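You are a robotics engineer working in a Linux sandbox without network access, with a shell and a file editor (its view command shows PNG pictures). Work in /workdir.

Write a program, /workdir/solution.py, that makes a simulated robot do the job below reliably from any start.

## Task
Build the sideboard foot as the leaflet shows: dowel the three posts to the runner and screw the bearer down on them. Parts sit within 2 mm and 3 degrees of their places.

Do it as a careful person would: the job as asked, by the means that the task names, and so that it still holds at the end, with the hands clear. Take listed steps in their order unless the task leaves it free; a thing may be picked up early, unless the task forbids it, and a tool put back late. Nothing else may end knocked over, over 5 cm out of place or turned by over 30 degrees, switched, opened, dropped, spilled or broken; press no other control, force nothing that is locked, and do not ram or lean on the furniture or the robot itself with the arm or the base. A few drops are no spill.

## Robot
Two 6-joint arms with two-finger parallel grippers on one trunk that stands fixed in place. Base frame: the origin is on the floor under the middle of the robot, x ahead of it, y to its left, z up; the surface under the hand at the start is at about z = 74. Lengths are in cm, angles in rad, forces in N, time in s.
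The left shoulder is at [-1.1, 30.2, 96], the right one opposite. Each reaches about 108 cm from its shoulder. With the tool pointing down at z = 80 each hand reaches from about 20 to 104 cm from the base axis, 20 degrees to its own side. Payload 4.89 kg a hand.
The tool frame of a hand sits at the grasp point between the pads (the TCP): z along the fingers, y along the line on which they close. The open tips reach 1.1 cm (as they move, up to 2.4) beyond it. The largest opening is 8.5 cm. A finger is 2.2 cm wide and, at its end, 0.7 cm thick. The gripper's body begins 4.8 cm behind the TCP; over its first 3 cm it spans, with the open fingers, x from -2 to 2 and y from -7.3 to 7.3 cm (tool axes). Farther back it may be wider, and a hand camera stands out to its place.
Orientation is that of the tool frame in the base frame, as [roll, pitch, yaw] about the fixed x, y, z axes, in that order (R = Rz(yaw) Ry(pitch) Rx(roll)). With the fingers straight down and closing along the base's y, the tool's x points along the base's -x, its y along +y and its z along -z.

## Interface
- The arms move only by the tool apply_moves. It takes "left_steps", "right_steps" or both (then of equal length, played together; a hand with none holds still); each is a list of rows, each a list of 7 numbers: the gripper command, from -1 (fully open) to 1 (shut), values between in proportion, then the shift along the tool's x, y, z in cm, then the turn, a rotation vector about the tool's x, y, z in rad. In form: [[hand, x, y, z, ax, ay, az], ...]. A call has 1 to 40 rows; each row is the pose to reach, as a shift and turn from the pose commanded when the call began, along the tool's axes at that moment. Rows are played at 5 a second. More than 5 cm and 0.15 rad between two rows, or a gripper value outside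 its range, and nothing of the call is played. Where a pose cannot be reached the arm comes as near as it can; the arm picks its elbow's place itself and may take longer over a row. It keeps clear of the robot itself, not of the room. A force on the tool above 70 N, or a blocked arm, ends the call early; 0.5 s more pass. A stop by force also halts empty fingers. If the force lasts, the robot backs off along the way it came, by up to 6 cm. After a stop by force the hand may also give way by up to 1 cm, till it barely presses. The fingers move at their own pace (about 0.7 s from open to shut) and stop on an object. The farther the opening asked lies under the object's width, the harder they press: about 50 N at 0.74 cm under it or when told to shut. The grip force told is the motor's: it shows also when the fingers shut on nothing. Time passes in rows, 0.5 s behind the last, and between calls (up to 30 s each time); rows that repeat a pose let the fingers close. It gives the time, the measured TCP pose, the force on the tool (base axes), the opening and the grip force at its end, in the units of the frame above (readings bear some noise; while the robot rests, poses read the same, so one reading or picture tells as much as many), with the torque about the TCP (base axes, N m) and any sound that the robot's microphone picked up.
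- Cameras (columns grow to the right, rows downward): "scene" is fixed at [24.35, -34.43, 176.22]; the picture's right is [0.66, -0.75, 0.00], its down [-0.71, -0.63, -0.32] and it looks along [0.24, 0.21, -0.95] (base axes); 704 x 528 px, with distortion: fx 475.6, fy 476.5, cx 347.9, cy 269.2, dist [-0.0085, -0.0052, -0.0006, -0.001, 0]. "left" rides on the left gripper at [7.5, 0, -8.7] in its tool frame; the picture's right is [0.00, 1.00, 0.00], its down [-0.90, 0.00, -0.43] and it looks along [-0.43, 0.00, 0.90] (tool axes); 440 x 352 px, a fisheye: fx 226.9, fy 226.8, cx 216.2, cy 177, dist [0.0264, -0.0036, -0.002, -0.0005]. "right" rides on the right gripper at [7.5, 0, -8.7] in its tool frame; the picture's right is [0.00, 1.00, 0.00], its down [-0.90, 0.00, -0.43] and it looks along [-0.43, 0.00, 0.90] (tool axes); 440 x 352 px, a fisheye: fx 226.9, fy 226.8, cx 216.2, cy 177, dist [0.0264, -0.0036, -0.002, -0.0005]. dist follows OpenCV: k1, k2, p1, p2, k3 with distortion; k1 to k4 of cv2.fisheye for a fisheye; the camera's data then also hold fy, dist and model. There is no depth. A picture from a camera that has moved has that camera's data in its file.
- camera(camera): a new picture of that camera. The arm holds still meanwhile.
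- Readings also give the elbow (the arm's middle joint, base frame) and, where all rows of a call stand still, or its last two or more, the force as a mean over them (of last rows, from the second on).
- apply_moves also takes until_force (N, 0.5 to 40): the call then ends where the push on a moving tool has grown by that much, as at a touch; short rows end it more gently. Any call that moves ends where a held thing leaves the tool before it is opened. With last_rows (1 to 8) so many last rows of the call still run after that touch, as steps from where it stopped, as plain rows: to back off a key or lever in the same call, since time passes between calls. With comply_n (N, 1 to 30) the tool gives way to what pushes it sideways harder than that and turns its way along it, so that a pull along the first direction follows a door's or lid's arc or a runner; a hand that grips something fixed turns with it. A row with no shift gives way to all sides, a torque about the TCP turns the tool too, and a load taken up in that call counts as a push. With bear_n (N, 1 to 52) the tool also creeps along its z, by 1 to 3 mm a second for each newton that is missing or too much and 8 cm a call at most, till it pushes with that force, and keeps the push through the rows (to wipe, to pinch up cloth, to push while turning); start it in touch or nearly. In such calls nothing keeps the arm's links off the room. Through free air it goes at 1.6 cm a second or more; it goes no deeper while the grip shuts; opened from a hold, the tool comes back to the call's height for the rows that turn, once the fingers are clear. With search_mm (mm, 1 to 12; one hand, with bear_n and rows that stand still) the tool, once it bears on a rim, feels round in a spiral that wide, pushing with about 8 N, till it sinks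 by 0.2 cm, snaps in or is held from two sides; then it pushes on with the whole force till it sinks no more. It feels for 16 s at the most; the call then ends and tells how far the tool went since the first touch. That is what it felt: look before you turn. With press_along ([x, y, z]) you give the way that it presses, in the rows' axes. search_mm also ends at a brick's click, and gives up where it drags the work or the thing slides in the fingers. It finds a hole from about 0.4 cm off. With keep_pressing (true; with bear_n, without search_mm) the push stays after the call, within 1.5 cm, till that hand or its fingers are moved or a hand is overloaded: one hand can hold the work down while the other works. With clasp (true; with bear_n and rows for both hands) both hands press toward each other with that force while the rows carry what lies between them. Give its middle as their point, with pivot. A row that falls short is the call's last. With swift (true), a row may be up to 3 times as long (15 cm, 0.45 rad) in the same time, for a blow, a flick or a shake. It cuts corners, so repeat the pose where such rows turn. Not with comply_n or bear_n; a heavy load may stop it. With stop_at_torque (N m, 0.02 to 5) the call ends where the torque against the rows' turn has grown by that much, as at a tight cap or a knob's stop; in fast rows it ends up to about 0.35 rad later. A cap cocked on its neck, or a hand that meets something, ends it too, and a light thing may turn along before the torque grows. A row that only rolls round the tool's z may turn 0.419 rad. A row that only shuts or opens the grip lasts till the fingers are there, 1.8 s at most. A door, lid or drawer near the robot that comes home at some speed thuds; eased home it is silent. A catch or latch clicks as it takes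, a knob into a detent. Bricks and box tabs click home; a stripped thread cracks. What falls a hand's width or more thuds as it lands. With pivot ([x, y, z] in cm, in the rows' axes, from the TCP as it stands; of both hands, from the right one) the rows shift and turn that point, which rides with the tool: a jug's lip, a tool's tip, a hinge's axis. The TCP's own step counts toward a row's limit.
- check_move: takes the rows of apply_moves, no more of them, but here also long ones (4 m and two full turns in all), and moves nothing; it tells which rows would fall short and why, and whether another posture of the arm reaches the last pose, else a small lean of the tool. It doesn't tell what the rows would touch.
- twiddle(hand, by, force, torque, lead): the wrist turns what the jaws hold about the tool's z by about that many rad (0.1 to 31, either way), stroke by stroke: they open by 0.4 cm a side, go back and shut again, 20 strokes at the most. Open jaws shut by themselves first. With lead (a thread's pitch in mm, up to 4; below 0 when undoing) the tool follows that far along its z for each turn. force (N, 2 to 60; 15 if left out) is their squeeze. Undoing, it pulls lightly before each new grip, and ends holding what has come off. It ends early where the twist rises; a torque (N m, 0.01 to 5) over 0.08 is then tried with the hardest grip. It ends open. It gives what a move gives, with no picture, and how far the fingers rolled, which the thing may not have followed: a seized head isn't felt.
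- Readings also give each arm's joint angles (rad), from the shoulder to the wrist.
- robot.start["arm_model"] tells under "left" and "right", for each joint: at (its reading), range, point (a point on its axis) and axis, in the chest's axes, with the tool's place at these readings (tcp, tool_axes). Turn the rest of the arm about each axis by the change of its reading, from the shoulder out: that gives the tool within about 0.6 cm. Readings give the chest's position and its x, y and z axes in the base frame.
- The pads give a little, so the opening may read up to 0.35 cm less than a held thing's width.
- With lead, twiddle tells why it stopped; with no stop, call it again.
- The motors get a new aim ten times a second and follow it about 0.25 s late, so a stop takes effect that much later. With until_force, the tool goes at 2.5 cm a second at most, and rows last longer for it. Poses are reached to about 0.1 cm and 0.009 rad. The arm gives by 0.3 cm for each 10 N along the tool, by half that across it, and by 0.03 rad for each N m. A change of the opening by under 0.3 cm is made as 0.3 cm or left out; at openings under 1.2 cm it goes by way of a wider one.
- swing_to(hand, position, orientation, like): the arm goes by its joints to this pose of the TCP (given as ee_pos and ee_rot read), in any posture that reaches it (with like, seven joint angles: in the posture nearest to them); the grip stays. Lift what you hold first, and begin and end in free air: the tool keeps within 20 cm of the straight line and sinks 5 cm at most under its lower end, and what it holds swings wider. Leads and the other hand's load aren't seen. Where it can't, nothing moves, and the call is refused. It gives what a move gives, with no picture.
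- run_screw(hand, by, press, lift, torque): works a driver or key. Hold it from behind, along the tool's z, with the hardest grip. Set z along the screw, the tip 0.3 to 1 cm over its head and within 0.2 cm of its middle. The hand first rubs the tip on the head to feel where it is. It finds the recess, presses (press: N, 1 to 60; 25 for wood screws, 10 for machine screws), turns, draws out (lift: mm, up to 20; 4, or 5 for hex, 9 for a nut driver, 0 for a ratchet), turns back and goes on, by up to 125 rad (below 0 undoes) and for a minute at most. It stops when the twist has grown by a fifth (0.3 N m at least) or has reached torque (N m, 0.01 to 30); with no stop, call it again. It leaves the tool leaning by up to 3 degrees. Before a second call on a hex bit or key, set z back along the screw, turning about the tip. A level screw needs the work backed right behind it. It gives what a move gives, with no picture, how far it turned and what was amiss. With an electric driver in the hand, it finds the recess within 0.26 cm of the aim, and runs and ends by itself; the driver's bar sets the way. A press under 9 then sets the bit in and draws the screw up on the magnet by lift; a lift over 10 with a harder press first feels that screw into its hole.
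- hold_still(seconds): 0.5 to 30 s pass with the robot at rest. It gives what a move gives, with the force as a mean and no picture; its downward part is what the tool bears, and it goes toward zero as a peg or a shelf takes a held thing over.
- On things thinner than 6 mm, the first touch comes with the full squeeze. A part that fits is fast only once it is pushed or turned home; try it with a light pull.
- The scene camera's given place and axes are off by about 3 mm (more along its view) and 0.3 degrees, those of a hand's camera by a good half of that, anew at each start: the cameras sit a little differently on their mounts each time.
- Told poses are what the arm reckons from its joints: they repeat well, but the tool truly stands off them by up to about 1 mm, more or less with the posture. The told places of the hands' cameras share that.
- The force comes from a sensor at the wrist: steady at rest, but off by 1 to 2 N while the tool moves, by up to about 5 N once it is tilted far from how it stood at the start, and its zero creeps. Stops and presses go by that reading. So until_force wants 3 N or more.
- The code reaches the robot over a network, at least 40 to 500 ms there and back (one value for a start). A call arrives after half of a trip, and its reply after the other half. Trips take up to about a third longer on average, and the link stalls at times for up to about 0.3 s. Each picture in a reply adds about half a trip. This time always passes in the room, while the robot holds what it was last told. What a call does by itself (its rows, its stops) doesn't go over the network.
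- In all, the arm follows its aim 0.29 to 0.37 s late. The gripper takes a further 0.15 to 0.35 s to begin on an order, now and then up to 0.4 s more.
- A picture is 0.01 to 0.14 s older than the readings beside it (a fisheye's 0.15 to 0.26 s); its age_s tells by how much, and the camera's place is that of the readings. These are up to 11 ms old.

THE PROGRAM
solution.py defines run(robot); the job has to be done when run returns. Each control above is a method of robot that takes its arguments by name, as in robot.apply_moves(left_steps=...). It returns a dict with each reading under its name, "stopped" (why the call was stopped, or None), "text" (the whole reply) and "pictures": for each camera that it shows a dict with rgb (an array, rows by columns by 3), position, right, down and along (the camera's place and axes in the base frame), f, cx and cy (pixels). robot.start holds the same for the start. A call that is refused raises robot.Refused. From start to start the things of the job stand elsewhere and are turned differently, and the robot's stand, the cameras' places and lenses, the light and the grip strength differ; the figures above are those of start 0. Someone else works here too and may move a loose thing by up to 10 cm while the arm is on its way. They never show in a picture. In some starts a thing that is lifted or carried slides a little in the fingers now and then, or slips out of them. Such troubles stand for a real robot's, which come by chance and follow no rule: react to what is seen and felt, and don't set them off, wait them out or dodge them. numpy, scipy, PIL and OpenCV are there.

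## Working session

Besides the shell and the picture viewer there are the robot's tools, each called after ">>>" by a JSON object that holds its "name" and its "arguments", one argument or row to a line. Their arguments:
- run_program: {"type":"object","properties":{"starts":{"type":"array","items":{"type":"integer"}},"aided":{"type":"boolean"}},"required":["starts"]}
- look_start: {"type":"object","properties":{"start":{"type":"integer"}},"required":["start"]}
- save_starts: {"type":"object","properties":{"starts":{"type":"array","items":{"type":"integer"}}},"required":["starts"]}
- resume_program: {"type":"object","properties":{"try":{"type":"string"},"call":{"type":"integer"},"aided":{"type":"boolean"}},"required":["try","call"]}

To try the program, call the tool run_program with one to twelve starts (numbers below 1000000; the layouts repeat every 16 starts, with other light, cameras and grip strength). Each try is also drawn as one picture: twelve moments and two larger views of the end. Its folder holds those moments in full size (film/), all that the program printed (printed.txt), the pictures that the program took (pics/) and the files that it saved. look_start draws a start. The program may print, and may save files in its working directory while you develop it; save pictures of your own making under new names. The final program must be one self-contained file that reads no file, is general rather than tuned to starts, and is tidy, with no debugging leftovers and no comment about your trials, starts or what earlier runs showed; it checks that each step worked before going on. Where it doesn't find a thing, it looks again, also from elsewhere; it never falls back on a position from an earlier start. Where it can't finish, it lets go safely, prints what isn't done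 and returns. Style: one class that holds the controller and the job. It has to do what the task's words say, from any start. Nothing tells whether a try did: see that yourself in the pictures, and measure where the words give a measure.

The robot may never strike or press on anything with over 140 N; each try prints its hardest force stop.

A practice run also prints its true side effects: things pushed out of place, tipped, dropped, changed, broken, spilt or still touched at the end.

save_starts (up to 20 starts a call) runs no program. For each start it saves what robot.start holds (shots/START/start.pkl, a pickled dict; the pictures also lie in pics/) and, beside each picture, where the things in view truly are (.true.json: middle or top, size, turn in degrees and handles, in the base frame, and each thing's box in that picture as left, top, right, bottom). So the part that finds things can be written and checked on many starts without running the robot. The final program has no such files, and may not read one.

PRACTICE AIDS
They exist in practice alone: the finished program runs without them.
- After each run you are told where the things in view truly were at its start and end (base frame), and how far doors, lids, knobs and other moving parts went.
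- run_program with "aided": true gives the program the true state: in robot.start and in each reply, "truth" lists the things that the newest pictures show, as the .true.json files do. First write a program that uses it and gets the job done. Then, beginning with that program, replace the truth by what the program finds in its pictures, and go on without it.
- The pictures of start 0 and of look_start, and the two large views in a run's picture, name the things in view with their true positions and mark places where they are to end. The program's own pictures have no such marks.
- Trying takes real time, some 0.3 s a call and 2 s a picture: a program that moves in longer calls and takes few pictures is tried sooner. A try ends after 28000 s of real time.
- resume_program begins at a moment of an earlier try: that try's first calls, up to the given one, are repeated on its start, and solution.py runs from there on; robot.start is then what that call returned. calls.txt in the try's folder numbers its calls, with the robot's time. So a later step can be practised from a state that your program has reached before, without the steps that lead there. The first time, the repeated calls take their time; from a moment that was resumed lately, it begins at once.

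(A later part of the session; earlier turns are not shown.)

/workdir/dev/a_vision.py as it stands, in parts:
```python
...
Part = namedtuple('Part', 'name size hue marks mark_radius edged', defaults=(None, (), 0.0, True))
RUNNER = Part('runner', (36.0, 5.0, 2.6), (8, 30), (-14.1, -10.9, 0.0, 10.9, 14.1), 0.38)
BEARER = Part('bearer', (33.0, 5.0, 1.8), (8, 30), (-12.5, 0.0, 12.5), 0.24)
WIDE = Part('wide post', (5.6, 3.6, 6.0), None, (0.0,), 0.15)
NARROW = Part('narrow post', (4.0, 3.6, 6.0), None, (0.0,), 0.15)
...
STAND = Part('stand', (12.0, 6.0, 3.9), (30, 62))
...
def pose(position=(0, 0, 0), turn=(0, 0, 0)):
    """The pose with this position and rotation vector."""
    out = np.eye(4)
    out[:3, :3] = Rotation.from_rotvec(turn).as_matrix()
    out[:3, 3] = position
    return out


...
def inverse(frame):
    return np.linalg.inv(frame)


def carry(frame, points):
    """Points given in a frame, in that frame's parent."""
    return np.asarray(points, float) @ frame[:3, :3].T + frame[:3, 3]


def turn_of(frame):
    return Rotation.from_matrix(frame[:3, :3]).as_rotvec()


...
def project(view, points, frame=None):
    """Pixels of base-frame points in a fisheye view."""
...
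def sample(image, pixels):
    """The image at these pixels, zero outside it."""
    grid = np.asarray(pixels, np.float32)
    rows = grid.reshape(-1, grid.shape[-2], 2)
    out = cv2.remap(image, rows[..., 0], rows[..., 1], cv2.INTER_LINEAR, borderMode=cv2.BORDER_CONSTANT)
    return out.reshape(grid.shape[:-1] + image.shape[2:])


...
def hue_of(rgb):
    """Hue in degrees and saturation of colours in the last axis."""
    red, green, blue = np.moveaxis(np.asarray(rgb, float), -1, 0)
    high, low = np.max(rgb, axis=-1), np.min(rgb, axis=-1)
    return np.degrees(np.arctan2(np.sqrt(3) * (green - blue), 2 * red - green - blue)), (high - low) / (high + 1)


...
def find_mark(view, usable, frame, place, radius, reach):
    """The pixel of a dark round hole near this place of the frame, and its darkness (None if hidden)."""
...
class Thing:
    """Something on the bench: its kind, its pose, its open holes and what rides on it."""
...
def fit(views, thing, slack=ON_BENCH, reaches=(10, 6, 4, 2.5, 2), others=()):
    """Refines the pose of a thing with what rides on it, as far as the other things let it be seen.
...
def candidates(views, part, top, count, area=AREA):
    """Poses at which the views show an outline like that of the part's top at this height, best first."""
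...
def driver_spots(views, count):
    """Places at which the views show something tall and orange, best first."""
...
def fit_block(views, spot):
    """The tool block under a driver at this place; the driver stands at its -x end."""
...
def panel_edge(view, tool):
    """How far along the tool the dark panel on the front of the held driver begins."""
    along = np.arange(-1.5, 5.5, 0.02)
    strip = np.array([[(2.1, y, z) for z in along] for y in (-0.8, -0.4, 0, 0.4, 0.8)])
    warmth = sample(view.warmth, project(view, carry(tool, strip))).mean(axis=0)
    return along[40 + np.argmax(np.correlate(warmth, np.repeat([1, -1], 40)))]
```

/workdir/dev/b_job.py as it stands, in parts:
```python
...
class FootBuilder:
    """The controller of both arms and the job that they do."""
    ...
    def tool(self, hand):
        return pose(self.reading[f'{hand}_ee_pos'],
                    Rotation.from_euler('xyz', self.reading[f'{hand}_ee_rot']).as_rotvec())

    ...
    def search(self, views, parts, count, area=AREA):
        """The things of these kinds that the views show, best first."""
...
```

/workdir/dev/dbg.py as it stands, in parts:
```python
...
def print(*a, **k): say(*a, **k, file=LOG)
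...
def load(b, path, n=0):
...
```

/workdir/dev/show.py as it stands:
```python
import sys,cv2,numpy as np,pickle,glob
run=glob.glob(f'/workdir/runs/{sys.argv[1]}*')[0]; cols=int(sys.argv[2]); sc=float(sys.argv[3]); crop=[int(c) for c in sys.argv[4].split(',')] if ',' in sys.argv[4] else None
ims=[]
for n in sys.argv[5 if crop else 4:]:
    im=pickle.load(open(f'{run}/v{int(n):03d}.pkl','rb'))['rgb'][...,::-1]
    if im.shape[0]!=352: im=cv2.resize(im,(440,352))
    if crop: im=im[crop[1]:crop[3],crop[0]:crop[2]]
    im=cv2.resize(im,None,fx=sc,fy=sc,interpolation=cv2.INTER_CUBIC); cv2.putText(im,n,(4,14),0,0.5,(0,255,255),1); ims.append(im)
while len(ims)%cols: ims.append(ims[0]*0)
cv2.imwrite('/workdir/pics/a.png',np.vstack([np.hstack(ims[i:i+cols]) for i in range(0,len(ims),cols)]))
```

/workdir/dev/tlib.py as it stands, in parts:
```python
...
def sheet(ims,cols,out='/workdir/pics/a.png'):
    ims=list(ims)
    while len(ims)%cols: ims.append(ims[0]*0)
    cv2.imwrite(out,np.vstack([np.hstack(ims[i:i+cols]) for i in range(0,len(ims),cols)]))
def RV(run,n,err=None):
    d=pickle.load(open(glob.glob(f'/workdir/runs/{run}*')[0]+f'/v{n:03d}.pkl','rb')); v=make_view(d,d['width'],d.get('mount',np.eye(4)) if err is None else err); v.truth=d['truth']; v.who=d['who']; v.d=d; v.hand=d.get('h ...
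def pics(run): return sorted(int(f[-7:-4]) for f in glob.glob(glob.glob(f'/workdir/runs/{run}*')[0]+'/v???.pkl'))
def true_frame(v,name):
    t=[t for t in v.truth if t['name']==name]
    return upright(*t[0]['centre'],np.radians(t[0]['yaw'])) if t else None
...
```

```bash
cd /workdir; cat > dev/t28.py <<'EOF'
exec(open('/workdir/dev/tlib.py').read())
data=pickle.load(open('/workdir/dev/drv2.pkl','rb'))
from multiprocessing import Pool
V=[RV(d[0],d[1]) for d in data]
def one(a):
    i,W,L,X=a; v=V[i]; P=Part('panel',(0.002,W,L))
    z0=panel_edge(v,v.tool); best=None
    for lean in (0,0.03,-0.03):
        start=v.tool@pose(turn=(0,lean,0))@pose((X,0,z0+L/2))
        s=fit([v],Thing(P,start),(0.15,0.05,0.3,0.01,0.05,0.01),reaches=(3,3,2.5,2))
        if best is None or s.quality>best.quality: best=s
        if s.quality>0.9: break
    return best.quality,inverse(v.tool)@best.frame
tips=np.array([d[3] for d in data]); runs=np.array([d[0] for d in data]); ps=np.array([d[2] for d in data])
with Pool(2) as p:
  for W,L,X in ((2.5,6.1,2.1),(2.45,6.0,2.15),(2.4,6.0,2.15),(2.5,6.0,2.15)):
    R=p.map(one,[(i,W,L,X) for i in range(len(V))]); q=np.array([r[0] for r in R]); F=np.array([r[1] for r in R])
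    off=np.median([carry(inverse(f),t) for f,t in zip(F,tips)],axis=0); e=np.array([carry(f,off) for f in F])-tips
    offp=np.median([carry(inverse(f),t) for f,t in zip(F,ps)],axis=0); ep=np.array([carry(f,offp) for f in F])-ps
    print(W,L,X,'q',q.min().round(2),np.median(q).round(2),'off',off,offp,'std',e.std(0),'max',np.abs(e).max(0),'p',ep.std(0),'tipstd',tips.std(0))
    print('   per run',' '.join(f"{e[runs==r].mean(0)[0]:.2f}/{e[runs==r].mean(0)[1]:.2f}" for r in sorted(set(runs))))
    print('   panel x',F[:,0,3].mean().round(3),'lean',np.mean([turn_of(f) for f in F],axis=0))
EOF
OMP_NUM_THREADS=1 python3 dev/t28.py
```

```text
2.5 6.1 2.1 q 0.95 1.0 off [-2.324 -0.019 15.983] [-2.247 -0.012  0.746] std [0.189 0.061 0.074] max [1.013 0.229 0.279] p [0.049 0.052 0.072] tipstd [0.242 0.075 0.229]
   per run 0.03/-0.02 -0.02/-0.01 -0.01/0.02 0.05/0.00 -0.07/-0.01 -0.03/0.05 -0.10/0.06 -0.01/0.05 0.27/-0.03 0.14/-0.03 -0.01/-0.02 0.03/-0.02 -0.05/-0.01 0.00/-0.03 0.03/0.03 0.12/0.05 -0.03/-0.01
   panel x 2.233 lean [ 0.     0.008 -0.   ]
2.45 6.0 2.15 q 0.95 1.0 off [-2.416 -0.018 16.197] [-2.346 -0.01   0.961] std [0.228 0.062 0.084] max [1.017 0.23  0.315] p [0.051 0.052 0.084] tipstd [0.242 0.075 0.229]
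   per run 0.03/-0.02 -0.03/-0.01 -0.02/0.02 0.04/0.01 -0.07/-0.01 -0.03/0.05 -0.10/0.06 -0.02/0.05 0.33/-0.03 0.11/-0.02 0.15/-0.02 0.02/-0.02 -0.06/-0.01 -0.01/-0.03 0.01/0.03 0.10/0.05 0.07/-0.01
   panel x 2.332 lean [ 0.     0.008 -0.   ]
2.4 6.0 2.15 q 0.95 1.0 off [-2.39  -0.017 16.39 ] [-2.427 -0.012  1.155] std [0.239 0.062 0.087] max [1.008 0.229 0.326] p [0.051 0.052 0.088] tipstd [0.242 0.075 0.229]
   per run 0.03/-0.01 -0.04/-0.01 -0.01/0.02 0.05/0.01 -0.08/-0.01 -0.03/0.05 -0.10/0.06 -0.02/0.05 0.33/-0.03 0.17/-0.02 0.14/-0.02 0.02/-0.02 -0.05/-0.01 -0.00/-0.03 0.02/0.03 0.10/0.05 0.07/-0.01
   panel x 2.42 lean [ 0.     0.002 -0.   ]
2.5 6.0 2.15 q 0.96 1.0 off [-2.436 -0.018 16.003] [-2.261 -0.011  0.769] std [0.197 0.062 0.075] max [1.025 0.226 0.296] p [0.05  0.052 0.074] tipstd [0.242 0.075 0.229]
   per run 0.03/-0.01 -0.03/-0.01 -0.02/0.02 0.04/0.01 -0.07/-0.01 -0.03/0.05 -0.11/0.06 -0.02/0.05 0.23/-0.03 0.11/-0.02 0.04/-0.02 0.02/-0.02 -0.05/-0.01 0.00/-0.03 0.02/0.03 0.11/0.05 0.07/-0.01
   panel x 2.243 lean [ 0.     0.014 -0.   ]
```

```bash
cd /workdir; cat > dev/t29.py <<'EOF'
exec(open('/workdir/dev/tlib.py').read())
data=pickle.load(open('/workdir/dev/drv2.pkl','rb'))
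def dark_span(view, tool, places, step):
    red = sample(view.rgb, project(view, carry(tool, places)))[..., 0].mean(axis=0)
    low=np.percentile(red,25)
    labels,_=ndimage.label(red < 0.5*(low+np.percentile(red,93)))
    k=np.flatnonzero(labels==np.argmax(np.bincount(labels)[1:])+1)
    return k[[0,-1]]
def meas(v):
    al=np.arange(-2,13,0.01); ac=np.arange(-1.8,1.8,0.005)
    z0,z1=al[dark_span(v,v.tool,np.array([[(2.1,y,z) for z in al] for y in (-.8,-.4,0,.4,.8)]),0)]
    out=[z0,z1-z0]
    for zs in (z0+np.arange(.3,1.2,.1),z1-np.arange(.6,2.4,.2)):
        a,b=ac[dark_span(v,v.tool,np.array([[(2.1,y,z) for y in ac] for z in zs]),0)]; out+=[b-a,(a+b)/2]
    return out
M=np.array([meas(RV(d[0],d[1])) for d in data]); tips=np.array([d[3] for d in data]); runs=np.array([d[0] for d in data])
pickle.dump(M,open('/tmp/M.pkl','wb'))
print(M.mean(0),M.std(0))
def reg(cols,k):
    A=np.c_[np.ones(len(M)),M[:,cols]-M[:,cols].mean(0)]; c=np.linalg.lstsq(A,tips[:,k],rcond=None)[0]; e=A@c-tips[:,k]
    print('xyz'[k],cols,c,'std',e.std().round(3),'max',np.abs(e).max().round(2),' '.join(f"{e[runs==r].mean():.2f}" for r in sorted(set(runs))))
reg([1],0); reg([0,1],0); reg([0,1,2],0); reg([0,1,2,4],0); reg([3,5],1); reg([5],1); reg([0],2); reg([0,1],2); reg([0,1,2],2); reg([0,2],2)
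EOF
OMP_NUM_THREADS=1 python3 dev/t29.py
```

```text
[ 0.166  6.392  2.584 -0.007  2.573 -0.003] [0.373 0.409 0.06  0.066 0.041 0.019]
x [1] [-0.003  0.304] std 0.208 max 1.1 -0.05 -0.09 0.12 -0.04 -0.12 -0.01 -0.05 0.01 0.20 -0.10 0.07 -0.00 0.05 -0.09 -0.12 0.13 0.01
x [0, 1] [-0.003  0.245  0.452] std 0.196 max 0.97 0.03 -0.08 0.16 0.02 -0.12 -0.06 0.12 0.01 0.19 -0.14 0.01 -0.02 0.04 -0.07 -0.09 0.11 0.04
x [0, 1, 2] [-0.003  0.239  0.449  0.127] std 0.196 max 0.93 0.03 -0.08 0.15 0.03 -0.13 -0.07 0.12 0.01 0.19 -0.14 0.01 -0.02 0.04 -0.06 -0.09 0.11 0.04
x [0, 1, 2, 4] [-0.003  0.072  0.221 -0.41   3.034] std 0.172 max 0.88 0.01 -0.04 0.17 0.07 -0.14 -0.16 0.07 -0.05 0.13 -0.13 -0.03 -0.01 0.02 0.07 -0.11 0.18 0.05
y [3, 5] [-0.023 -0.159  0.559] std 0.073 max 0.24 0.00 0.01 0.02 -0.01 0.00 0.04 0.04 0.04 -0.04 -0.04 -0.04 0.01 0.00 -0.04 0.01 0.07 -0.00
y [5] [-0.023  0.446] std 0.074 max 0.25 0.00 0.01 -0.00 -0.01 0.00 0.05 0.04 0.04 -0.04 -0.04 -0.04 0.00 0.00 -0.04 0.01 0.07 -0.00
z [0] [19.071  0.417] std 0.168 max 0.81 -0.07 0.07 -0.22 -0.06 0.02 -0.13 -0.28 -0.07 -0.02 0.05 0.07 -0.00 0.06 0.11 -0.13 0.11 -0.01
z [0, 1] [19.071  0.666  0.344] std 0.131 max 0.54 0.03 0.10 -0.11 0.02 0.01 -0.14 -0.10 -0.04 -0.08 0.02 -0.04 0.02 0.01 0.14 -0.08 0.08 0.01
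z [0, 1, 2] [19.071  0.7    0.362 -0.662] std 0.125 max 0.69 0.03 0.09 -0.06 0.01 0.02 -0.13 -0.10 -0.04 -0.08 0.03 -0.03 0.03 0.02 0.10 -0.08 0.06 0.01
z [0, 2] [19.071  0.429 -0.392] std 0.167 max 0.99 -0.07 0.07 -0.20 -0.07 0.03 -0.12 -0.29 -0.07 -0.02 0.05 0.07 0.00 0.06 0.09 -0.13 0.10 -0.01
```

```bash
cd /workdir; cat > dev/t30.py <<'EOF'
exec(open('/workdir/dev/tlib.py').read())
data=pickle.load(open('/workdir/dev/drv2.pkl','rb')); M=pickle.load(open('/tmp/M.pkl','rb'))
tips=np.array([d[3] for d in data])
e=tips[:,0]-0.85*(M[:,1]-6.35+0.5*M[:,0])
o=np.argsort(-np.abs(e))[:40:4]
ims=[]
for i in o:
    print(data[i][0],data[i][1],M[i],tips[i],data[i][5][:30])
    v=RV(data[i][0],data[i][1]); ims.append(cv2.resize(np.clip(v.rgb,0,255).astype(np.uint8)[120:230,165:270,::-1],None,fx=2.4,fy=2.4,interpolation=cv2.INTER_CUBIC))
sheet(ims,5)
EOF
python3 dev/t30.py
```

```text
032_start143 376 [-2.     9.11   2.205 -0.698  2.575  0.012] [-0.276  0.072 18.954] watch<return_driver<persist
032_start138 369 [ 1.06   6.1    2.595  0.002  2.54  -0.005] [-0.495 -0.015 19.811] watch<return_driver<set_screw<
026_start125 297 [ 1.26   6.43   2.62  -0.01   2.6   -0.015] [ 0.01  -0.102 20.046] watch<take_screw<set_screw<per
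032_start138 364 [ 1.08   5.99   2.59  -0.     2.535 -0.008] [-0.322 -0.042 19.835] drive_screw<set_screw<persist<
032_start138 342 [ 0.58   5.81   2.615 -0.008  2.535 -0.003] [-0.577  0.023 19.294] watch<watch_slot<take_screw<se
032_start147 332 [0.23  6.06  2.63  0.035 2.58  0.025] [-0.478 -0.1   18.914] watch<watch_slot<take_screw<se
024_start120 261 [ 0.08   6.67   2.59  -0.04   2.595 -0.053] [-0.002 -0.16  18.996] take_driver<persist<finish
032_start138 334 [ 0.58   5.83   2.615 -0.008  2.54  -0.005] [-0.488 -0.02  19.236] watch<watch_slot<take_screw<se
032_start144 393 [ 0.43   6.05   2.58  -0.025  2.55  -0.03 ] [-0.351  0.086 19.216] watch<watch_slot<take_screw<se
024_start122 264 [ 0.62   6.05   2.63  -0.02   2.56   0.045] [-0.259  0.146 19.453] finish
```

View /workdir/pics/a.png

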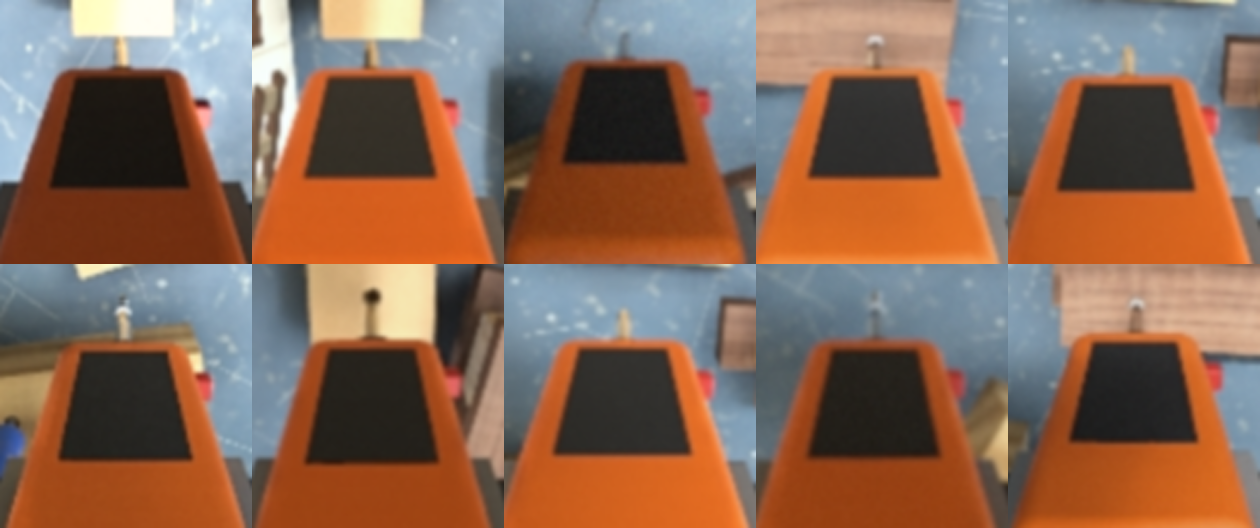

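```bash
cd /workdir; cat > dev/t29.py <<'EOF'
exec(open('/workdir/dev/tlib.py').read())
data=pickle.load(open('/workdir/dev/drv2.pkl','rb'))
def rim(view, places):
    """where along lines of places from the panel outward the orange begins"""
    red,_,blue = sample(view.rgb, project(view, carry(view.tool, places))).mean(axis=0).T
    return places[:, np.argmax(ndimage.gaussian_filter1d(red-blue, 8, order=1))].mean(axis=0)
def meas(v):
    ys=(-.8,-.4,0,.4,.8)
    z0=rim(v,np.array([[(2.1,y,z) for z in np.arange(5,-1.5,-0.01)] for y in ys]))[2]
    z1=rim(v,np.array([[(2.1,y,z0+z) for z in np.arange(4,7.6,0.015)] for y in ys]))[2]
    out=[z0,z1-z0]
    for zs in (z0+np.arange(.3,1.2,.1),z1-np.arange(.6,2.4,.2)):
        a,b=[rim(v,np.array([[(2.1,s*y,z) for y in np.arange(.7,1.8,.004)] for z in zs]))[1] for s in (-1,1)]; out+=[b-a,(a+b)/2]
    return out
M=np.array([meas(RV(d[0],d[1])) for d in data]); tips=np.array([d[3] for d in data]); runs=np.array([d[0] for d in data])
pickle.dump(M,open('/tmp/M.pkl','wb'))
print(M.mean(0),M.std(0))
def reg(cols,k):
    A=np.c_[np.ones(len(M)),M[:,cols]-M[:,cols].mean(0)]; c=np.linalg.lstsq(A,tips[:,k],rcond=None)[0]; e=A@c-tips[:,k]
    print('xyz'[k],cols,c,'std',e.std().round(3),'max',np.abs(e).max().round(2),' '.join(f"{e[runs==r].mean():.2f}" for r in sorted(set(runs))))
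reg([1],0); reg([0,1],0); reg([0,1,2],0); reg([0,1,2,4],0); reg([3,5],1); reg([5],1); reg([0],2); reg([0,1],2); reg([0,1,2],2); reg([0,2],2)
EOF
OMP_NUM_THREADS=1 python3 dev/t29.py
```

```text
[0.197 6.312 2.578 0.004 2.564 0.002] [0.26  0.226 0.03  0.019 0.039 0.017]
x [1] [-0.003  1.01 ] std 0.08 max 0.25 0.04 -0.02 0.00 0.06 -0.07 -0.07 -0.11 -0.04 0.02 -0.00 -0.00 0.03 -0.04 0.00 -0.00 0.13 -0.00
x [0, 1] [-0.003  0.059  1.027] std 0.078 max 0.25 0.05 -0.02 0.02 0.07 -0.07 -0.08 -0.07 -0.04 0.02 -0.01 -0.01 0.02 -0.04 0.00 0.00 0.13 0.01
x [0, 1, 2] [-0.003  0.12   1.071 -1.109] std 0.073 max 0.24 0.05 -0.04 0.02 0.06 -0.05 -0.02 -0.05 -0.00 0.02 -0.00 -0.00 0.01 -0.04 -0.03 0.01 0.09 -0.01
x [0, 1, 2, 4] [-0.003  0.119  0.864 -2.739  1.987] std 0.069 max 0.22 0.05 -0.03 0.02 0.06 -0.04 -0.02 -0.05 -0.00 0.01 0.01 -0.01 -0.01 -0.04 -0.03 -0.01 0.10 -0.00
y [3, 5] [-0.023 -3.971  3.986] std 0.058 max 0.23 0.00 -0.03 0.01 0.00 -0.03 0.05 0.07 0.05 -0.03 -0.01 -0.02 -0.02 0.02 -0.01 0.01 0.02 0.00
y [5] [-0.023  0.613] std 0.074 max 0.24 -0.00 0.01 0.00 -0.01 0.00 0.05 0.05 0.05 -0.04 -0.04 -0.04 0.00 -0.00 -0.04 0.01 0.08 -0.01
z [0] [19.071  0.792] std 0.101 max 0.35 0.03 0.06 0.01 -0.01 -0.00 -0.14 -0.05 -0.04 0.02 -0.06 0.01 -0.03 0.06 0.11 -0.13 0.08 0.03
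z [0, 1] [19.071  0.808  0.07 ] std 0.099 max 0.36 0.04 0.06 0.02 0.00 -0.00 -0.14 -0.04 -0.04 0.00 -0.05 -0.00 -0.02 0.05 0.11 -0.12 0.07 0.03
z [0, 1, 2] [19.071  0.98   0.192 -3.101] std 0.058 max 0.16 0.03 0.01 0.02 -0.04 0.05 0.01 0.03 0.06 -0.01 -0.03 0.02 -0.05 0.06 0.02 -0.08 -0.01 -0.02
z [0, 2] [19.071  0.915 -2.624] std 0.07 max 0.21 0.00 0.00 0.01 -0.06 0.03 -0.00 0.00 0.04 0.03 -0.04 0.05 -0.06 0.09 0.02 -0.11 0.01 -0.01
```

```bash
cd /workdir; for s in 138 141 142 144; do echo == $s; grep -E "STEP|run_driver|REFUSED|TIP.*|\|" /tmp/032_start$s.txt | grep -B1 -E "STEP|run_driver|REFUSED" | grep -v "^--" | sed -E 's/watch<//; s/model \[([^ ]* *[^ ]*) .*/m \1/; s/r run_driver<//' | cut -c1-110; done
```

```text
== 138
STEP 10 drive the right screw
#277 watch_slot<take_screw TIP true [-0.06 0.03 18.86] m  0.
#283 t570 take_screw [ 40.28 -20.86 99.64]   
#289 watch_hole<drive_screw TIP true [-0.11 0.02 18.86] m  0.
#292 t618 drive_screw [ 47.65 -13.85 103.22]   the twist has grown
#298 return_driver TIP true [-0. 0.08 19.02] m  0.21
STEP 11 drive the left screw
#316 watch_slot<take_screw TIP true [-0.54 0.1 18.94] m -0. 0.
#320 t767 take_screw [ 37.82 -26.99 97.04]   the bit has found no recess
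#324 watch_slot<take_screw TIP true [-0.44 -0.04 18.96] m -0. 0.
#330 t876 take_screw [ 37.61 -26.98 97.06]   the bit has found no recess
#334 watch_slot<take_screw TIP true [-0.49 -0.02 19.24] m -0. 0.
#338 t983 take_screw [ 37.31 -27.28 97.52]   the bit has found no recess
#342 watch_slot<take_screw TIP true [-0.58 0.02 19.29] m -0. 0.
#346 t1040 take_screw [ 36.91 -26.5 100.01]   
#352 watch_hole<drive_screw TIP true [-0.53 -0. 19.35] m -0. 0.
#356 t1151 drive_screw [ 48.18 10.75 107.8 ]   the bit has found no recess
#360 watch_hole<drive_screw TIP true [-0.48 0.03 19.31] m -0. 0.
#363 t1195 drive_screw [ 47.96 10.88 104.19]   the twist has grown
#369 return_driver TIP true [-0.49 -0.02 19.81] m -0.26 -0.02
STEP 12 drive the middle screw
#389 watch_slot<take_screw TIP true [-0.41 0.03 18.94] m  0.
#397 t1330 take_screw [ 39.37 -29.71 99.57]   
#411 watch_hole<drive_screw TIP true [-0.41 0.06 19. ] m  0.
#417 t1404 drive_screw [ 47.92 -1.44 103.34]   the twist has grown
#421 watch_hole<drive_screw TIP true [-0.03 0.01 18.91] m  0.
STEP 13 put the driver back
#426 return_driver<persist TIP true [-0.12 0.06 18.97] m  0.03
STEP 14 check the foot
== 141
STEP 10 drive the right screw
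#276 watch_slot<take_screw TIP true [ 0.11 -0.16 19. ] m  0.
#282 t616 take_screw [ 35.86 -36.44 99.78]   
#288 watch_hole<drive_screw TIP true [ 0. -0.11 18.96] m  0.
#291 t703 drive_screw [ 58.69 -26.21 103.21]   the twist has grown
#297 return_driver TIP true [ 0.69 -0.14 18.87] m  0.65
STEP 11 drive the left screw
#315 watch_slot<take_screw TIP true [ 0.32 0.24 18.95] m  0.
#321 t844 take_screw [ 32.15 -42.21 99.59]   
#327 watch_hole<drive_screw TIP true [ 0.33 0.03 18.9 ] m  0.
#330 t907 drive_screw [ 50.69 -2.7 105.71]   it turns freely and follows no thread
#334 watch_hole<drive_screw TIP true [ 0.35 -0.01 18.9 ] m  0.
#337 t1002 drive_screw [ 50.19 -2.81 107.51]   the bit has found no recess
#341 watch_hole<drive_screw TIP true [ 0.32 0.14 18.97] m  0.
#344 t1088 drive_screw [ 50.66 -2.87 105.74]   the bit has found no recess
#348 watch_hole<drive_screw TIP true [ 0.3 0.03 18.94] m  0.
#351 t1167 drive_screw [ 49.9 -2.93 107.77]   the bit has found no recess
#355 watch_hole<drive_screw TIP true [ 0.38 -0. 18.99] m  0.
#358 t1207 drive_screw [ 50.73 -2.79 103.22]   the twist has grown
#364 return_driver TIP true [ 0.56 -0.03 18.9 ] m  0.65
STEP 12 drive the middle screw
#383 watch_slot<take_screw TIP true [-0.56 -0.08 19. ] m -0. 0.
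#387 t1363 take_screw [ 35.63 -45.74 97.2 ]   the bit has found no recess
#391 watch_slot<take_screw TIP true [-0.58 -0.02 18.96] m -0. 0.
#395 t1448 take_screw [ 34.57 -45.69 99.77]   
#413 watch_hole<drive_screw TIP true [-0.47 -0.05 19. ] m -0. 0.
REFUSED run_screw the controller broke the call off; the robot may have moved
#416 t1581 l run_driver<drive_screw [ 52.54 -15.08 79.39]  
#416 t1581 drive_screw [ 54.52 -14.93 107.27]  
#420 watch_hole<drive_screw TIP true [-0.49 -0.03 19. ] m -0. 0.
#423 t1622 drive_screw [ 54.54 -14.76 103.28]   the twist has grown
#427 watch_hole<drive_screw TIP true [-0.16 0.12 18.91] m -0. 0.
STEP 13 put the driver back
#439 return_driver<persist TIP true [-0.15 0.2 18.93] m -0.22 0.06
STEP 14 check the foot
== 142
STEP 10 drive the right screw
#263 watch_slot<take_screw TIP true [-0.08 -0.04 18.88] m  0.
#271 t538 take_screw [ 31.38 -33.13 99.45]   
#277 watch_hole<drive_screw TIP true [-0.02 -0.04 18.92] m  0.
#281 t586 drive_screw [ 45.36 -19.77 103.22]   the twist has grown
#287 return_driver TIP true [-0.01 0.04 19.42] m  0.17
STEP 11 drive the left screw
#306 watch_slot<take_screw TIP true [-0.44 0.18 18.93] m  0.
#311 t734 take_screw [ 31.48 -39.85 97.06]   the bit has found no recess
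#315 watch_slot<take_screw TIP true [-0.53 -0.04 19.02] m  0.
#320 t778 take_screw [ 30.66 -39.91 99.56]   
#326 watch_hole<drive_screw TIP true [-0.47 0.07 18.98] m  0.
#329 t893 drive_screw [ 43.88 5.14 103.2 ]   the twist has grown
#333 watch_hole<drive_screw TIP true [-0.02 -0.02 18.92] m  0.
STEP 12 drive the middle screw
#335 watch_slot<take_screw TIP true [-0.16 0.06 18.92] m  0.04
#339 t947 take_screw [ 34.5 -41.66 99.51]   
#356 watch_hole<drive_screw TIP true [-0.07 -0.04 18.99] m  0.04
#359 t1018 drive_screw [ 44.43 -7.75 103.25]   the twist has grown
#363 watch_hole<drive_screw TIP true [-0.08 0.05 18.97] m  0.04
STEP 13 put the driver back
#368 return_driver<persist TIP true [-0.1 0.01 18.93] m  0.02
STEP 14 check the foot
== 144
STEP 10 drive the right screw
#285 watch_slot<take_screw TIP true [ 0.02 -0.08 19.05] m  0.
#293 t550 take_screw [ 48.58 -37.82 99.84]   
#299 watch_hole<drive_screw TIP true [ 0.01 -0.14 19.02] m  0.
#302 t593 drive_screw [ 55.7 -22.28 103.32]   the twist has grown
#308 return_driver TIP true [ 0.08 -0.11 19.03] m  0.19
STEP 11 drive the left screw
#327 watch_slot<take_screw TIP true [-0.23 0.11 19.02] m  0.
#332 t738 take_screw [ 45.21 -43.52 97.98]   the bit has found no recess
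#336 watch_slot<take_screw TIP true [-0.36 0.13 18.96] m  0.
#340 t787 take_screw [ 44.6 -43.53 99.79]   
#346 watch_hole<drive_screw TIP true [-0.36 0.01 18.91] m  0.
#349 t840 drive_screw [ 52.23 2.75 103.23]   the twist has grown
#355 return_driver TIP true [-0.29 -0.03 18.92] m -0.27 0.03
STEP 12 drive the middle screw
#384 watch_slot<take_screw TIP true [-0.22 -0.06 19.19] m  0.
#389 t972 take_screw [ 47.22 -46.97 100.05]   
#407 watch_hole<drive_screw TIP true [-0.21 -0. 19.26] m  0.
#410 t1045 drive_screw [ 54.05 -9.9 103.5 ]   the twist has grown
#414 watch_hole<drive_screw TIP true [ 0.13 -0.07 19.17] m  0.
STEP 13 put the driver back
#419 return_driver<persist TIP true [ 0.18 -0.12 19.19] m  0.17
STEP 14 check the foot
```

```bash
cd /workdir; python3 dev/show.py 032_start147 3 3.5 160,70,280,150 290 297 345 352 374 381
```

```text
(no output)
```

View /workdir/pics/a.png

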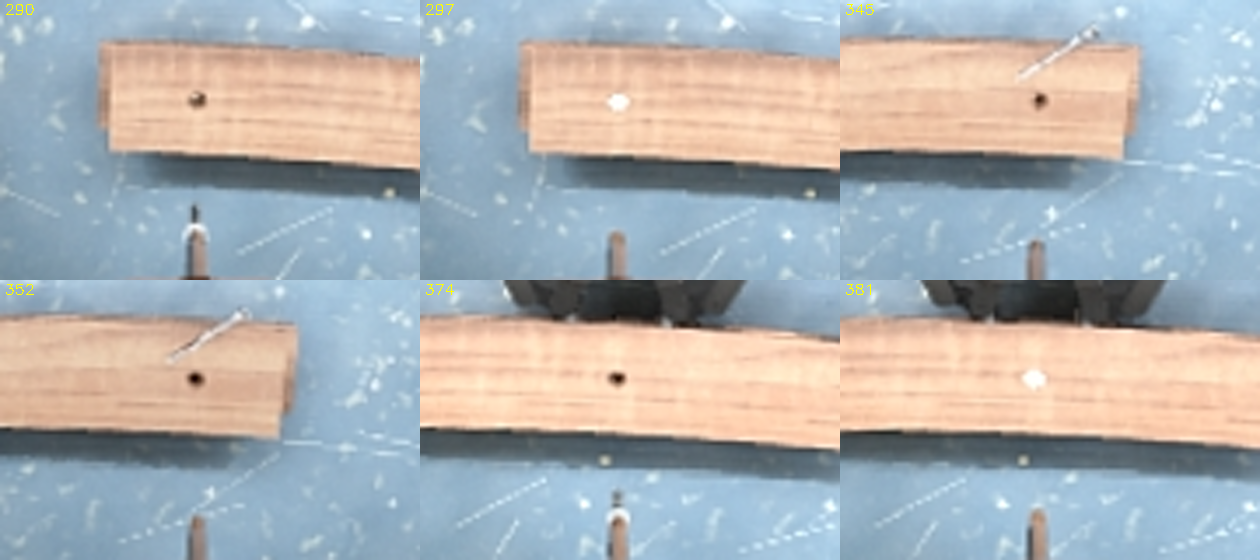

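```bash
cd /workdir; cat > dev/t31.py <<'EOF'
exec(open('/workdir/dev/tlib.py').read())
data=pickle.load(open('/workdir/dev/drv2.pkl','rb'))
out={}
for name,n,p,tip,ih,who in data:
    if 'watch_hole' not in who: continue
    v=RV(name,n); f=true_frame(v,'foot bearer')
    if f is None: continue
    x=min(BEARER.marks,key=lambda x:np.linalg.norm(carry(f,(x,0,0))[:2]-v.tool[:2,3]))
    px,d=find_mark(v,v.usable,f,np.array([x,0,0.8]),0.24,0.6)
    out.setdefault(name,[]).append(f"{x:.0f}:{d if d is None else round(d,2)}")
for k,v in out.items(): print(k,' '.join(v))
EOF
python3 dev/t31.py; cat runs/032_start140/log.txt | cut -c1-200 | head -20; python3 dev/show.py 032_start140 3 1 2 3 5 6 8 9
```

```text
029_start125 12:0.23 12:0.0 -12:0.24 -12:0.0 0:0.25 0:0.0
032_start138 12:0.32 12:0.0 -12:0.3 -12:0.34 -12:0.0 0:0.23 0:0.0
032_start141 12:0.19 12:0.0 -12:0.29 -12:0.28 -12:0.33 -12:0.31 -12:0.29 -12:0.0 0:0.32 0:0.31 0:0.0
032_start142 12:0.22 12:0.0 -12:0.23 -12:0.0 0:0.15 0:0.0
032_start143 12:0.19 12:0.0 -12:0.25 -12:0.0 12:0.0 0:0.35 -12:0.02 0:0.09 -12:0.03 0:0.21 0:0.0
032_start144 12:0.26 12:0.0 -12:0.17 -12:0.0 0:0.13 0:0.0
032_start145 12:0.28 12:0.0 -12:0.31 -12:0.0 0:0.26 0:0.0
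032_start146 12:0.34 12:0.02
032_start147 12:0.27 12:0.0 -12:0.35 -12:0.32 -12:0.36 0:0.36 0:0.0
032_start149 12:0.25 12:0.0 -12:0.21 -12:0.0 0:0.28 0:0.0
STATE 0 call 0
STEP 0 find the parts
#1 t1 l survey<find_parts<persist<finish [ 46.59  -8.53 107.97] F [ 0.1 -0.2 -0.4] w 8.53 g 0 
#1 t1 r survey<find_parts<persist<finish [ 42.31 -65.28 107.94] F [ 0.1  0.3 -0.4] w 8.53 g 0 
#2 t4 l survey<find_parts<persist<finish [ 53.94   1.99 108.  ] F [-0.4 -0.5  0.1] w 8.53 g 0 
#2 t4 r survey<find_parts<persist<finish [ 39.99 -39.98 105.98] F [-0.5 -1.3 -0.5] w 8.53 g 0 
#3 pic l survey<find_parts<persist<finish 
#4 pic r survey<find_parts<persist<finish 
#5 t7 l survey<find_parts<persist<finish [ 67.96  19.98 108.02] F [-0.5  0.1  0.2] w 8.53 g 0 
#5 t7 r survey<find_parts<persist<finish [ 64.   -35.97 107.98] F [ 0.2 -0.7 -0.5] w 8.53 g 0 
#6 pic l survey<find_parts<persist<finish 
#7 pic r survey<find_parts<persist<finish 
#8 t11 l survey<find_parts<persist<finish [ 39.94  25.95 105.98] F [-0.1 -0.2 -0.4] w 8.53 g 0 
#8 t11 r survey<find_parts<persist<finish [ 39.91 -12.   105.98] F [-0.9 -1.   0.2] w 8.53 g 0 
#9 pic l survey<find_parts<persist<finish 
#10 pic r survey<find_parts<persist<finish 
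#11 t19 l survey<find_parts<persist<finish [ 58.96  -4.02 105.99] F [ 0.4 -0.4 -0.1] w 8.53 g 0 
#11 t19 r survey<find_parts<persist<finish [ 44.97 -45.99 103.98] F [-1.  -0.2  0. ] w 8.53 g 0 
#12 pic l survey<find_parts<persist<finish 
#13 pic r survey<find_parts<persist<finish Traceback (most recent call last):
  File "/workdir/dev/show.py", line 5, in <module>
    im=pickle.load(open(f'{run}/v{int(n):03d}.pkl','rb'))['rgb'][...,::-1]
                   ~~~~^^^^^^^^^^^^^^^^^^^^^^^^^^^^^^^^^
FileNotFoundError: [Errno 2] No such file or directory: '/workdir/runs/032_start140/v002.pkl'
```

```bash
cd /workdir; cat > dev/t32.py <<'EOF'
exec(open('/workdir/dev/tlib.py').read())
name='032_start140'; P=pics(name)
for k in range(0,24,6):
    vs=[RV(name,n) for n in P[k:k+6]]; b=FootBuilder(Fake)
    print('boards',[(s.part.name,round(s.quality,2),len(s.marks),s.frame[:2,3].round(1)) for s in b.search(vs,[RUNNER,BEARER],3,(16,72,-40,20))])
    print('block',[(spot,round(fit_block(vs,spot).quality,2)) for spot in driver_spots(vs,3)])
    print('stand',[(round(s.quality,2),s.frame[:2,3].round(1)) for s in b.search(vs,[STAND],5,(16,84,-66,0))],[c[:2,3] for c in candidates(vs,STAND,77.9,5,(16,84,-66,0))])
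    print('posts',[(s.part.name[0],round(s.quality,2),s.frame[:2,3].round(1)) for s in b.search(vs,[WIDE,NARROW],6,(16,84,-5,40))])
EOF
python3 dev/t32.py;  python3 dev/show.py 032_start140 3 1 3 6 9 4 7 10
```

```text
boards [('runner', np.float64(0.96), 5, array([ 56.2, -17.9])), ('bearer', np.float64(0.46), 2, array([ 56. , -19.3])), ('bearer', np.float64(0.38), 1, array([59.5, -1.8]))]
block [(array([ 68.75, -38.75]), np.float64(0.87)), (array([ 73.5, -40.5]), np.float64(0.61)), (array([ 63.75, -38.75]), np.float64(0.43))]
stand [(np.float64(0.98), array([ 43.8, -48.1])), (np.float64(0.48), array([ 69.3, -39.4]))] [array([ 44.  , -48.25]), array([ 53.5, -29. ]), array([ 43.5, -18. ]), array([57.5, -7. ]), array([ 68.5 , -39.25])]
posts [('w', np.float64(0.92), array([46.5, 15.1])), ('w', np.float64(0.88), array([62.3, 11.4])), ('n', np.float64(0.87), array([54.4, 18.3])), ('n', np.float64(0.72), array([46.3, 15.8])), ('w', np.float64(0.71), array([54.6, 19.1])), ('n', np.float64(0.69), array([62.3, 10.7])), ('n', np.float64(0.61), array([46.8, 14.2])), ('w', np.float64(0.37), array([33.9, -5.6])), ('n', np.float64(0.35), array([33.9, 11.2]))]
boards [('runner', np.float64(0.89), 5, array([ 56.2, -17.9])), ('runner', np.float64(0.47), 2, array([40.8, -8.5])), ('bearer', np.float64(0.4), 2, array([ 56.4, -16.3])), ('bearer', np.float64(0.35), 0, array([ 55.4, -22.3]))]
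block [(array([ 68.25, -38.75]), np.float64(0.88)), (array([ 73.25, -39.25]), np.float64(0.9)), (array([ 63.5, -40.5]), np.float64(0.29))]
stand [(np.float64(0.92), array([ 43.8, -48.1]))] [array([ 43.75, -48.  ]), array([ 53.75, -29.  ]), array([ 44.  , -18.25]), array([58., -7.]), array([ 69.5 , -47.25])]
posts [('n', np.float64(0.93), array([54.4, 18.3])), ('w', np.float64(0.93), array([62.3, 11.4])), ('w', np.float64(0.87), array([46.5, 15.1])), ('n', np.float64(0.68), array([46.3, 15.9])), ('w', np.float64(0.68), array([54.5, 19.1])), ('n', np.float64(0.49), array([62.4, 12.4])), ('n', np.float64(0.36), array([38.8, 37.4]))]
boards [('runner', np.float64(0.96), 5, array([ 56.2, -17.9])), ('bearer', np.float64(0.5), 2, array([ 56.1, -19.4])), ('bearer', np.float64(0.48), 1, array([ 56.7, -15.6])), ('runner', np.float64(0.44), 2, array([58.5, -4. ]))]
block [(array([ 68.5, -38.5]), np.float64(0.91)), (array([ 73.  , -40.75]), np.float64(0.88)), (array([ 63.5 , -37.75]), np.float64(0.4))]
stand [(np.float64(0.98), array([ 43.8, -48.1])), (np.float64(0.38), array([ 70.3, -48.5]))] [array([ 43.75, -48.25]), array([ 53.5 , -28.75]), array([57.75, -6.75]), array([ 69.5, -49. ]), array([ 43.5, -18.5])]
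posts [('w', np.float64(0.87), array([62.3, 11.4])), ('n', np.float64(0.85), array([54.4, 18.3])), ('w', np.float64(0.81), array([46.5, 15.1])), ('n', np.float64(0.68), array([62.3, 10.5])), ('w', np.float64(0.59), array([54.3, 17.5])), ('n', np.float64(0.5), array([46.6, 14.1])), ('n', np.float64(0.48), array([62.3, 12.4])), ('n', np.float64(0.48), array([46.5, 16.1]))]
boards [('runner', np.float64(0.94), 5, array([ 56.2, -17.9])), ('bearer', np.float64(0.43), 2, array([ 55.9, -19.4])), ('runner', np.float64(0.38), 0, array([58.7, -3.2]))]
block [(array([ 68.5 , -38.75]), np.float64(0.8)), (array([ 73.25, -40.5 ]), np.float64(0.39)), (array([ 64. , -36.5]), np.float64(0.36))]
stand [(np.float64(0.98), array([ 43.8, -48.1])), (np.float64(0.57), array([ 69.2, -39.5]))] [array([ 43.5, -48. ]), array([ 53.75, -29.  ]), array([57.75, -6.75]), array([ 43.75, -18.5 ]), array([ 68.75, -39.25])]
posts [('n', np.float64(0.91), array([54.4, 18.3])), ('w', np.float64(0.89), array([62.3, 11.4])), ('w', np.float64(0.85), array([46.5, 15.1])), ('n', np.float64(0.76), array([62.3, 10.7])), ('n', np.float64(0.67), array([46.7, 14.3])), ('w', np.float64(0.65), array([54.2, 17.5])), ('n', np.float64(0.35), array([46.9, 40.1]))]
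```

View /workdir/pics/a.png

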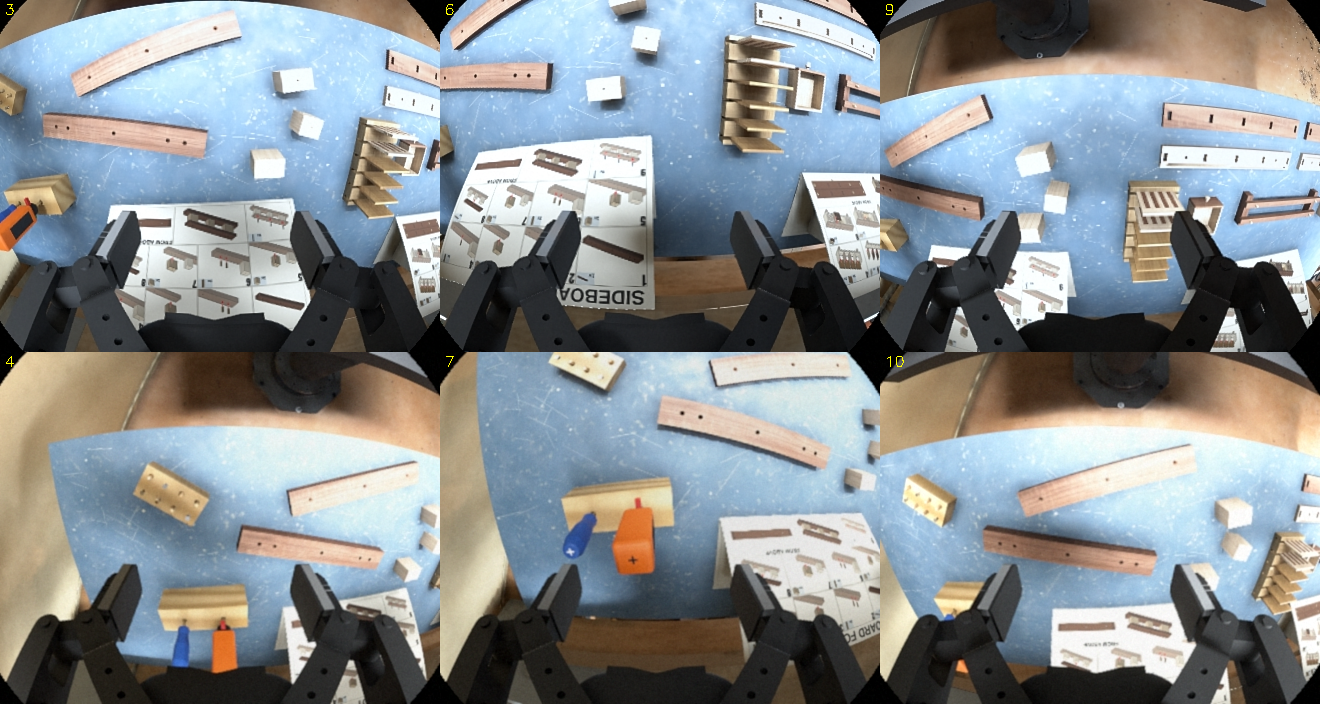

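```bash
cd /workdir; cat > dev/t32.py <<'EOF'
exec(open('/workdir/dev/tlib.py').read())
def hue(views, part, frame):
    spots = np.array(list(product(np.linspace(-0.4, 0.4, 9), np.linspace(-0.35, 0.35, 5), [0.5]))) * part.size
    pixels = [project(view, carry(frame, spots)) for view in views]
    colours = np.concatenate([sample(view.rgb, at)[sample(view.exposed, at) > 0.99] for view, at in zip(views, pixels)])
    return len(colours), round(float(hue_of(np.median(colours, axis=0))[0]),1) if len(colours) else None
name='032_start140'; P=pics(name)
vs=[RV(name,n) for n in P[:6]]
for c in candidates(vs,BEARER,75.8,5,(16,72,-40,20)):
    s=fit(vs,Thing(BEARER,c),reaches=(5,4,2.5,2)); print(c[:2,3],round(s.quality,2),s.marks,hue(vs,BEARER,s.frame))
for run in sorted(glob.glob('/workdir/runs/032*')+glob.glob('/workdir/runs/02[024]*')+glob.glob('/workdir/runs/030*')):
    name=os.path.basename(run); P=pics(name); vs=[RV(name,n) for n in P[:6]]
    if not vs[0].who.startswith('survey'): continue
    r=[]
    for part,key in ((RUNNER,'foot runner'),(BEARER,'foot bearer'),(STAND,'screw stand')):
        f=[true_frame(v,key) for v in vs]; f=[x for x in f if x is not None][0]; r.append(hue(vs,part,f))
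    print(name,r)
EOF
python3 dev/t32.py
```

```text
[ 41.25 -10.25] 0.85 {0.0, -12.5, 12.5} (150, 32.3)
[ 56.  -19.5] 0.46 {-12.5, 12.5} (263, 23.4)
[59.25 -2.  ] 0.38 {-12.5} (228, 24.8)
[ 57.   -12.75] 0.42 set() (269, 22.6)
[ 43.25 -16.75] 0.39 set() (182, 35.7)Traceback (most recent call last):
  File "/workdir/dev/t32.py", line 12, in <module>
    name=os.path.basename(run); P=pics(name); vs=[RV(name,n) for n in P[:6]]
                                                  ~~^^^^^^^^
  File "<string>", line 17, in RV
  File "<string>", line 135, in make_view
ValueError: matmul: Input operand 1 does not have enough dimensions (has 0, gufunc core with signature (n?,k),(k,m?)->(n?,m?) requires 1)
```

```bash
cd /workdir; cat > dev/t32.py <<'EOF'
exec(open('/workdir/dev/tlib.py').read())
from multiprocessing import Pool
has_hue=lambda *a:True
def do(run):
    name=os.path.basename(run); P=pics(name)
    if len(P)<6: return ''
    vs=[RV(name,n,np.eye(4)) for n in P[:6]]
    if not vs[0].who.startswith('survey'): return ''
    b=FootBuilder(Fake); r=[]
    for part,key,cnt,area in ((RUNNER,'foot runner',3,(16,72,-40,20)),(BEARER,'foot bearer',3,(16,72,-40,20)),(STAND,'screw stand',5,(16,84,-66,0))):
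        f=[true_frame(v,key) for v in vs]; f=[x for x in f if x is not None]
        if not f: r.append('--'); continue
        S=b.search(vs,[part],cnt,area); good=[s for s in S if np.linalg.norm(s.frame[:2,3]-f[0][:2,3])<1]; bad=[s for s in S if s not in good]
        r.append(f"{key[-6:]} {good and (round(float(good[0].quality),2),len(good[0].marks))} bad {bad and (round(float(bad[0].quality),2),len(bad[0].marks))}")
    return name+' '+' | '.join(r)
with Pool(2) as p:
    for r in p.imap(do,sorted(glob.glob('/workdir/runs/032*')+glob.glob('/workdir/runs/02[024]*')+glob.glob('/workdir/runs/030*')+glob.glob('/workdir/runs/00[45]*'))):
        if r: print(r)
EOF
sed -i 's/bad=\[s for s in S if s not in good\]/bad=[s for s in S if not any(s is g for g in good)]/' dev/t32.py; OMP_NUM_THREADS=1 python3 dev/t32.py
```

```text
022_start112 runner (0.9, 5) bad (0.45, 2) | bearer (0.77, 3) bad (0.46, 2) |  stand (0.87, 0) bad (0.51, 0)
022_start114 runner (0.9, 5) bad (0.38, 2) | bearer (0.83, 3) bad (0.53, 2) |  stand (0.94, 0) bad (0.49, 0)
022_start115 runner (0.87, 5) bad (0.51, 3) | bearer (0.86, 3) bad (0.43, 2) | --
022_start116 runner (0.85, 5) bad (0.63, 2) | bearer (0.91, 3) bad (0.51, 0) |  stand (0.85, 0) bad (0.5, 0)
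022_start118 runner (0.93, 5) bad (0.51, 3) | bearer (0.93, 3) bad (0.49, 2) |  stand (0.88, 0) bad (0.43, 0)
022_start120 runner (0.78, 5) bad (0.51, 2) | bearer (0.85, 3) bad (0.38, 2) |  stand (0.78, 0) bad (0.41, 0)
024_start120 runner (0.8, 5) bad (0.49, 2) | bearer (0.86, 3) bad (0.39, 2) |  stand (0.78, 0) bad (0.42, 0)
024_start121 runner (0.7, 5) bad (0.45, 2) | bearer (0.75, 3) bad (0.44, 2) | --
024_start122 runner (0.9, 5) bad (0.42, 2) | bearer (0.85, 3) bad (0.49, 2) |  stand (0.9, 0) bad (0.53, 0)
024_start123 runner (0.61, 5) bad (0.46, 3) | bearer (0.66, 3) bad (0.43, 2) | --
024_start124 runner (0.7, 5) bad (0.41, 2) | bearer (0.75, 3) bad (0.46, 1) |  stand (0.85, 0) bad (0.47, 0)
024_start125 runner (0.89, 5) bad (0.4, 2) | bearer (0.85, 3) bad (0.48, 1) | --
030_start128 runner (0.81, 5) bad (0.45, 2) | bearer (0.74, 3) bad (0.41, 1) |  stand (0.8, 0) bad (0.5, 0)
030_start129 runner (0.87, 5) bad (0.48, 1) | bearer (0.87, 3) bad (0.47, 2) | --
030_start130 runner (0.85, 5) bad (0.41, 2) | bearer (0.83, 3) bad (0.52, 2) |  stand (0.95, 0) bad (0.43, 0)
030_start131 runner (0.88, 5) bad (0.49, 3) | bearer (0.86, 3) bad (0.5, 2) | --
032_start138 runner (0.83, 5) bad (0.44, 2) | bearer (0.79, 3) bad (0.47, 2) |  stand (0.74, 0) bad (0.45, 0)
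032_start139 runner (0.88, 5) bad (0.62, 2) | bearer (0.97, 3) bad (0.45, 2) | --
032_start140 runner (0.96, 5) bad (0.43, 2) | bearer (0.85, 3) bad (0.46, 2) |  stand (0.98, 0) bad (0.48, 0)
032_start141 runner (0.86, 5) bad (0.42, 2) | bearer (0.78, 3) bad (0.64, 2) | --
032_start142 runner (0.89, 5) bad (0.51, 2) | bearer (0.9, 3) bad (0.42, 2) | --
032_start143 runner (0.93, 5) bad (0.36, 3) | bearer (0.88, 3) bad (0.52, 2) | --
032_start144 runner (0.84, 5) bad (0.44, 0) | bearer (0.83, 3) bad (0.58, 2) |  stand (0.86, 0) bad (0.38, 0)
032_start145 runner (0.9, 5) bad (0.47, 0) | bearer (0.89, 3) bad (0.46, 1) | --
032_start146 runner (0.72, 5) bad (0.36, 1) | bearer (0.67, 3) bad (0.65, 2) |  stand (0.86, 0) bad (0.36, 0)
032_start147 runner (0.64, 5) bad (0.46, 2) | bearer (0.71, 3) bad [] | --
032_start148 runner (0.75, 5) bad (0.61, 2) | bearer (0.82, 3) bad (0.47, 0) |  stand (0.78, 0) bad (0.49, 0)
032_start149 runner (0.89, 5) bad (0.49, 1) | bearer (0.83, 3) bad (0.54, 2) | --
```

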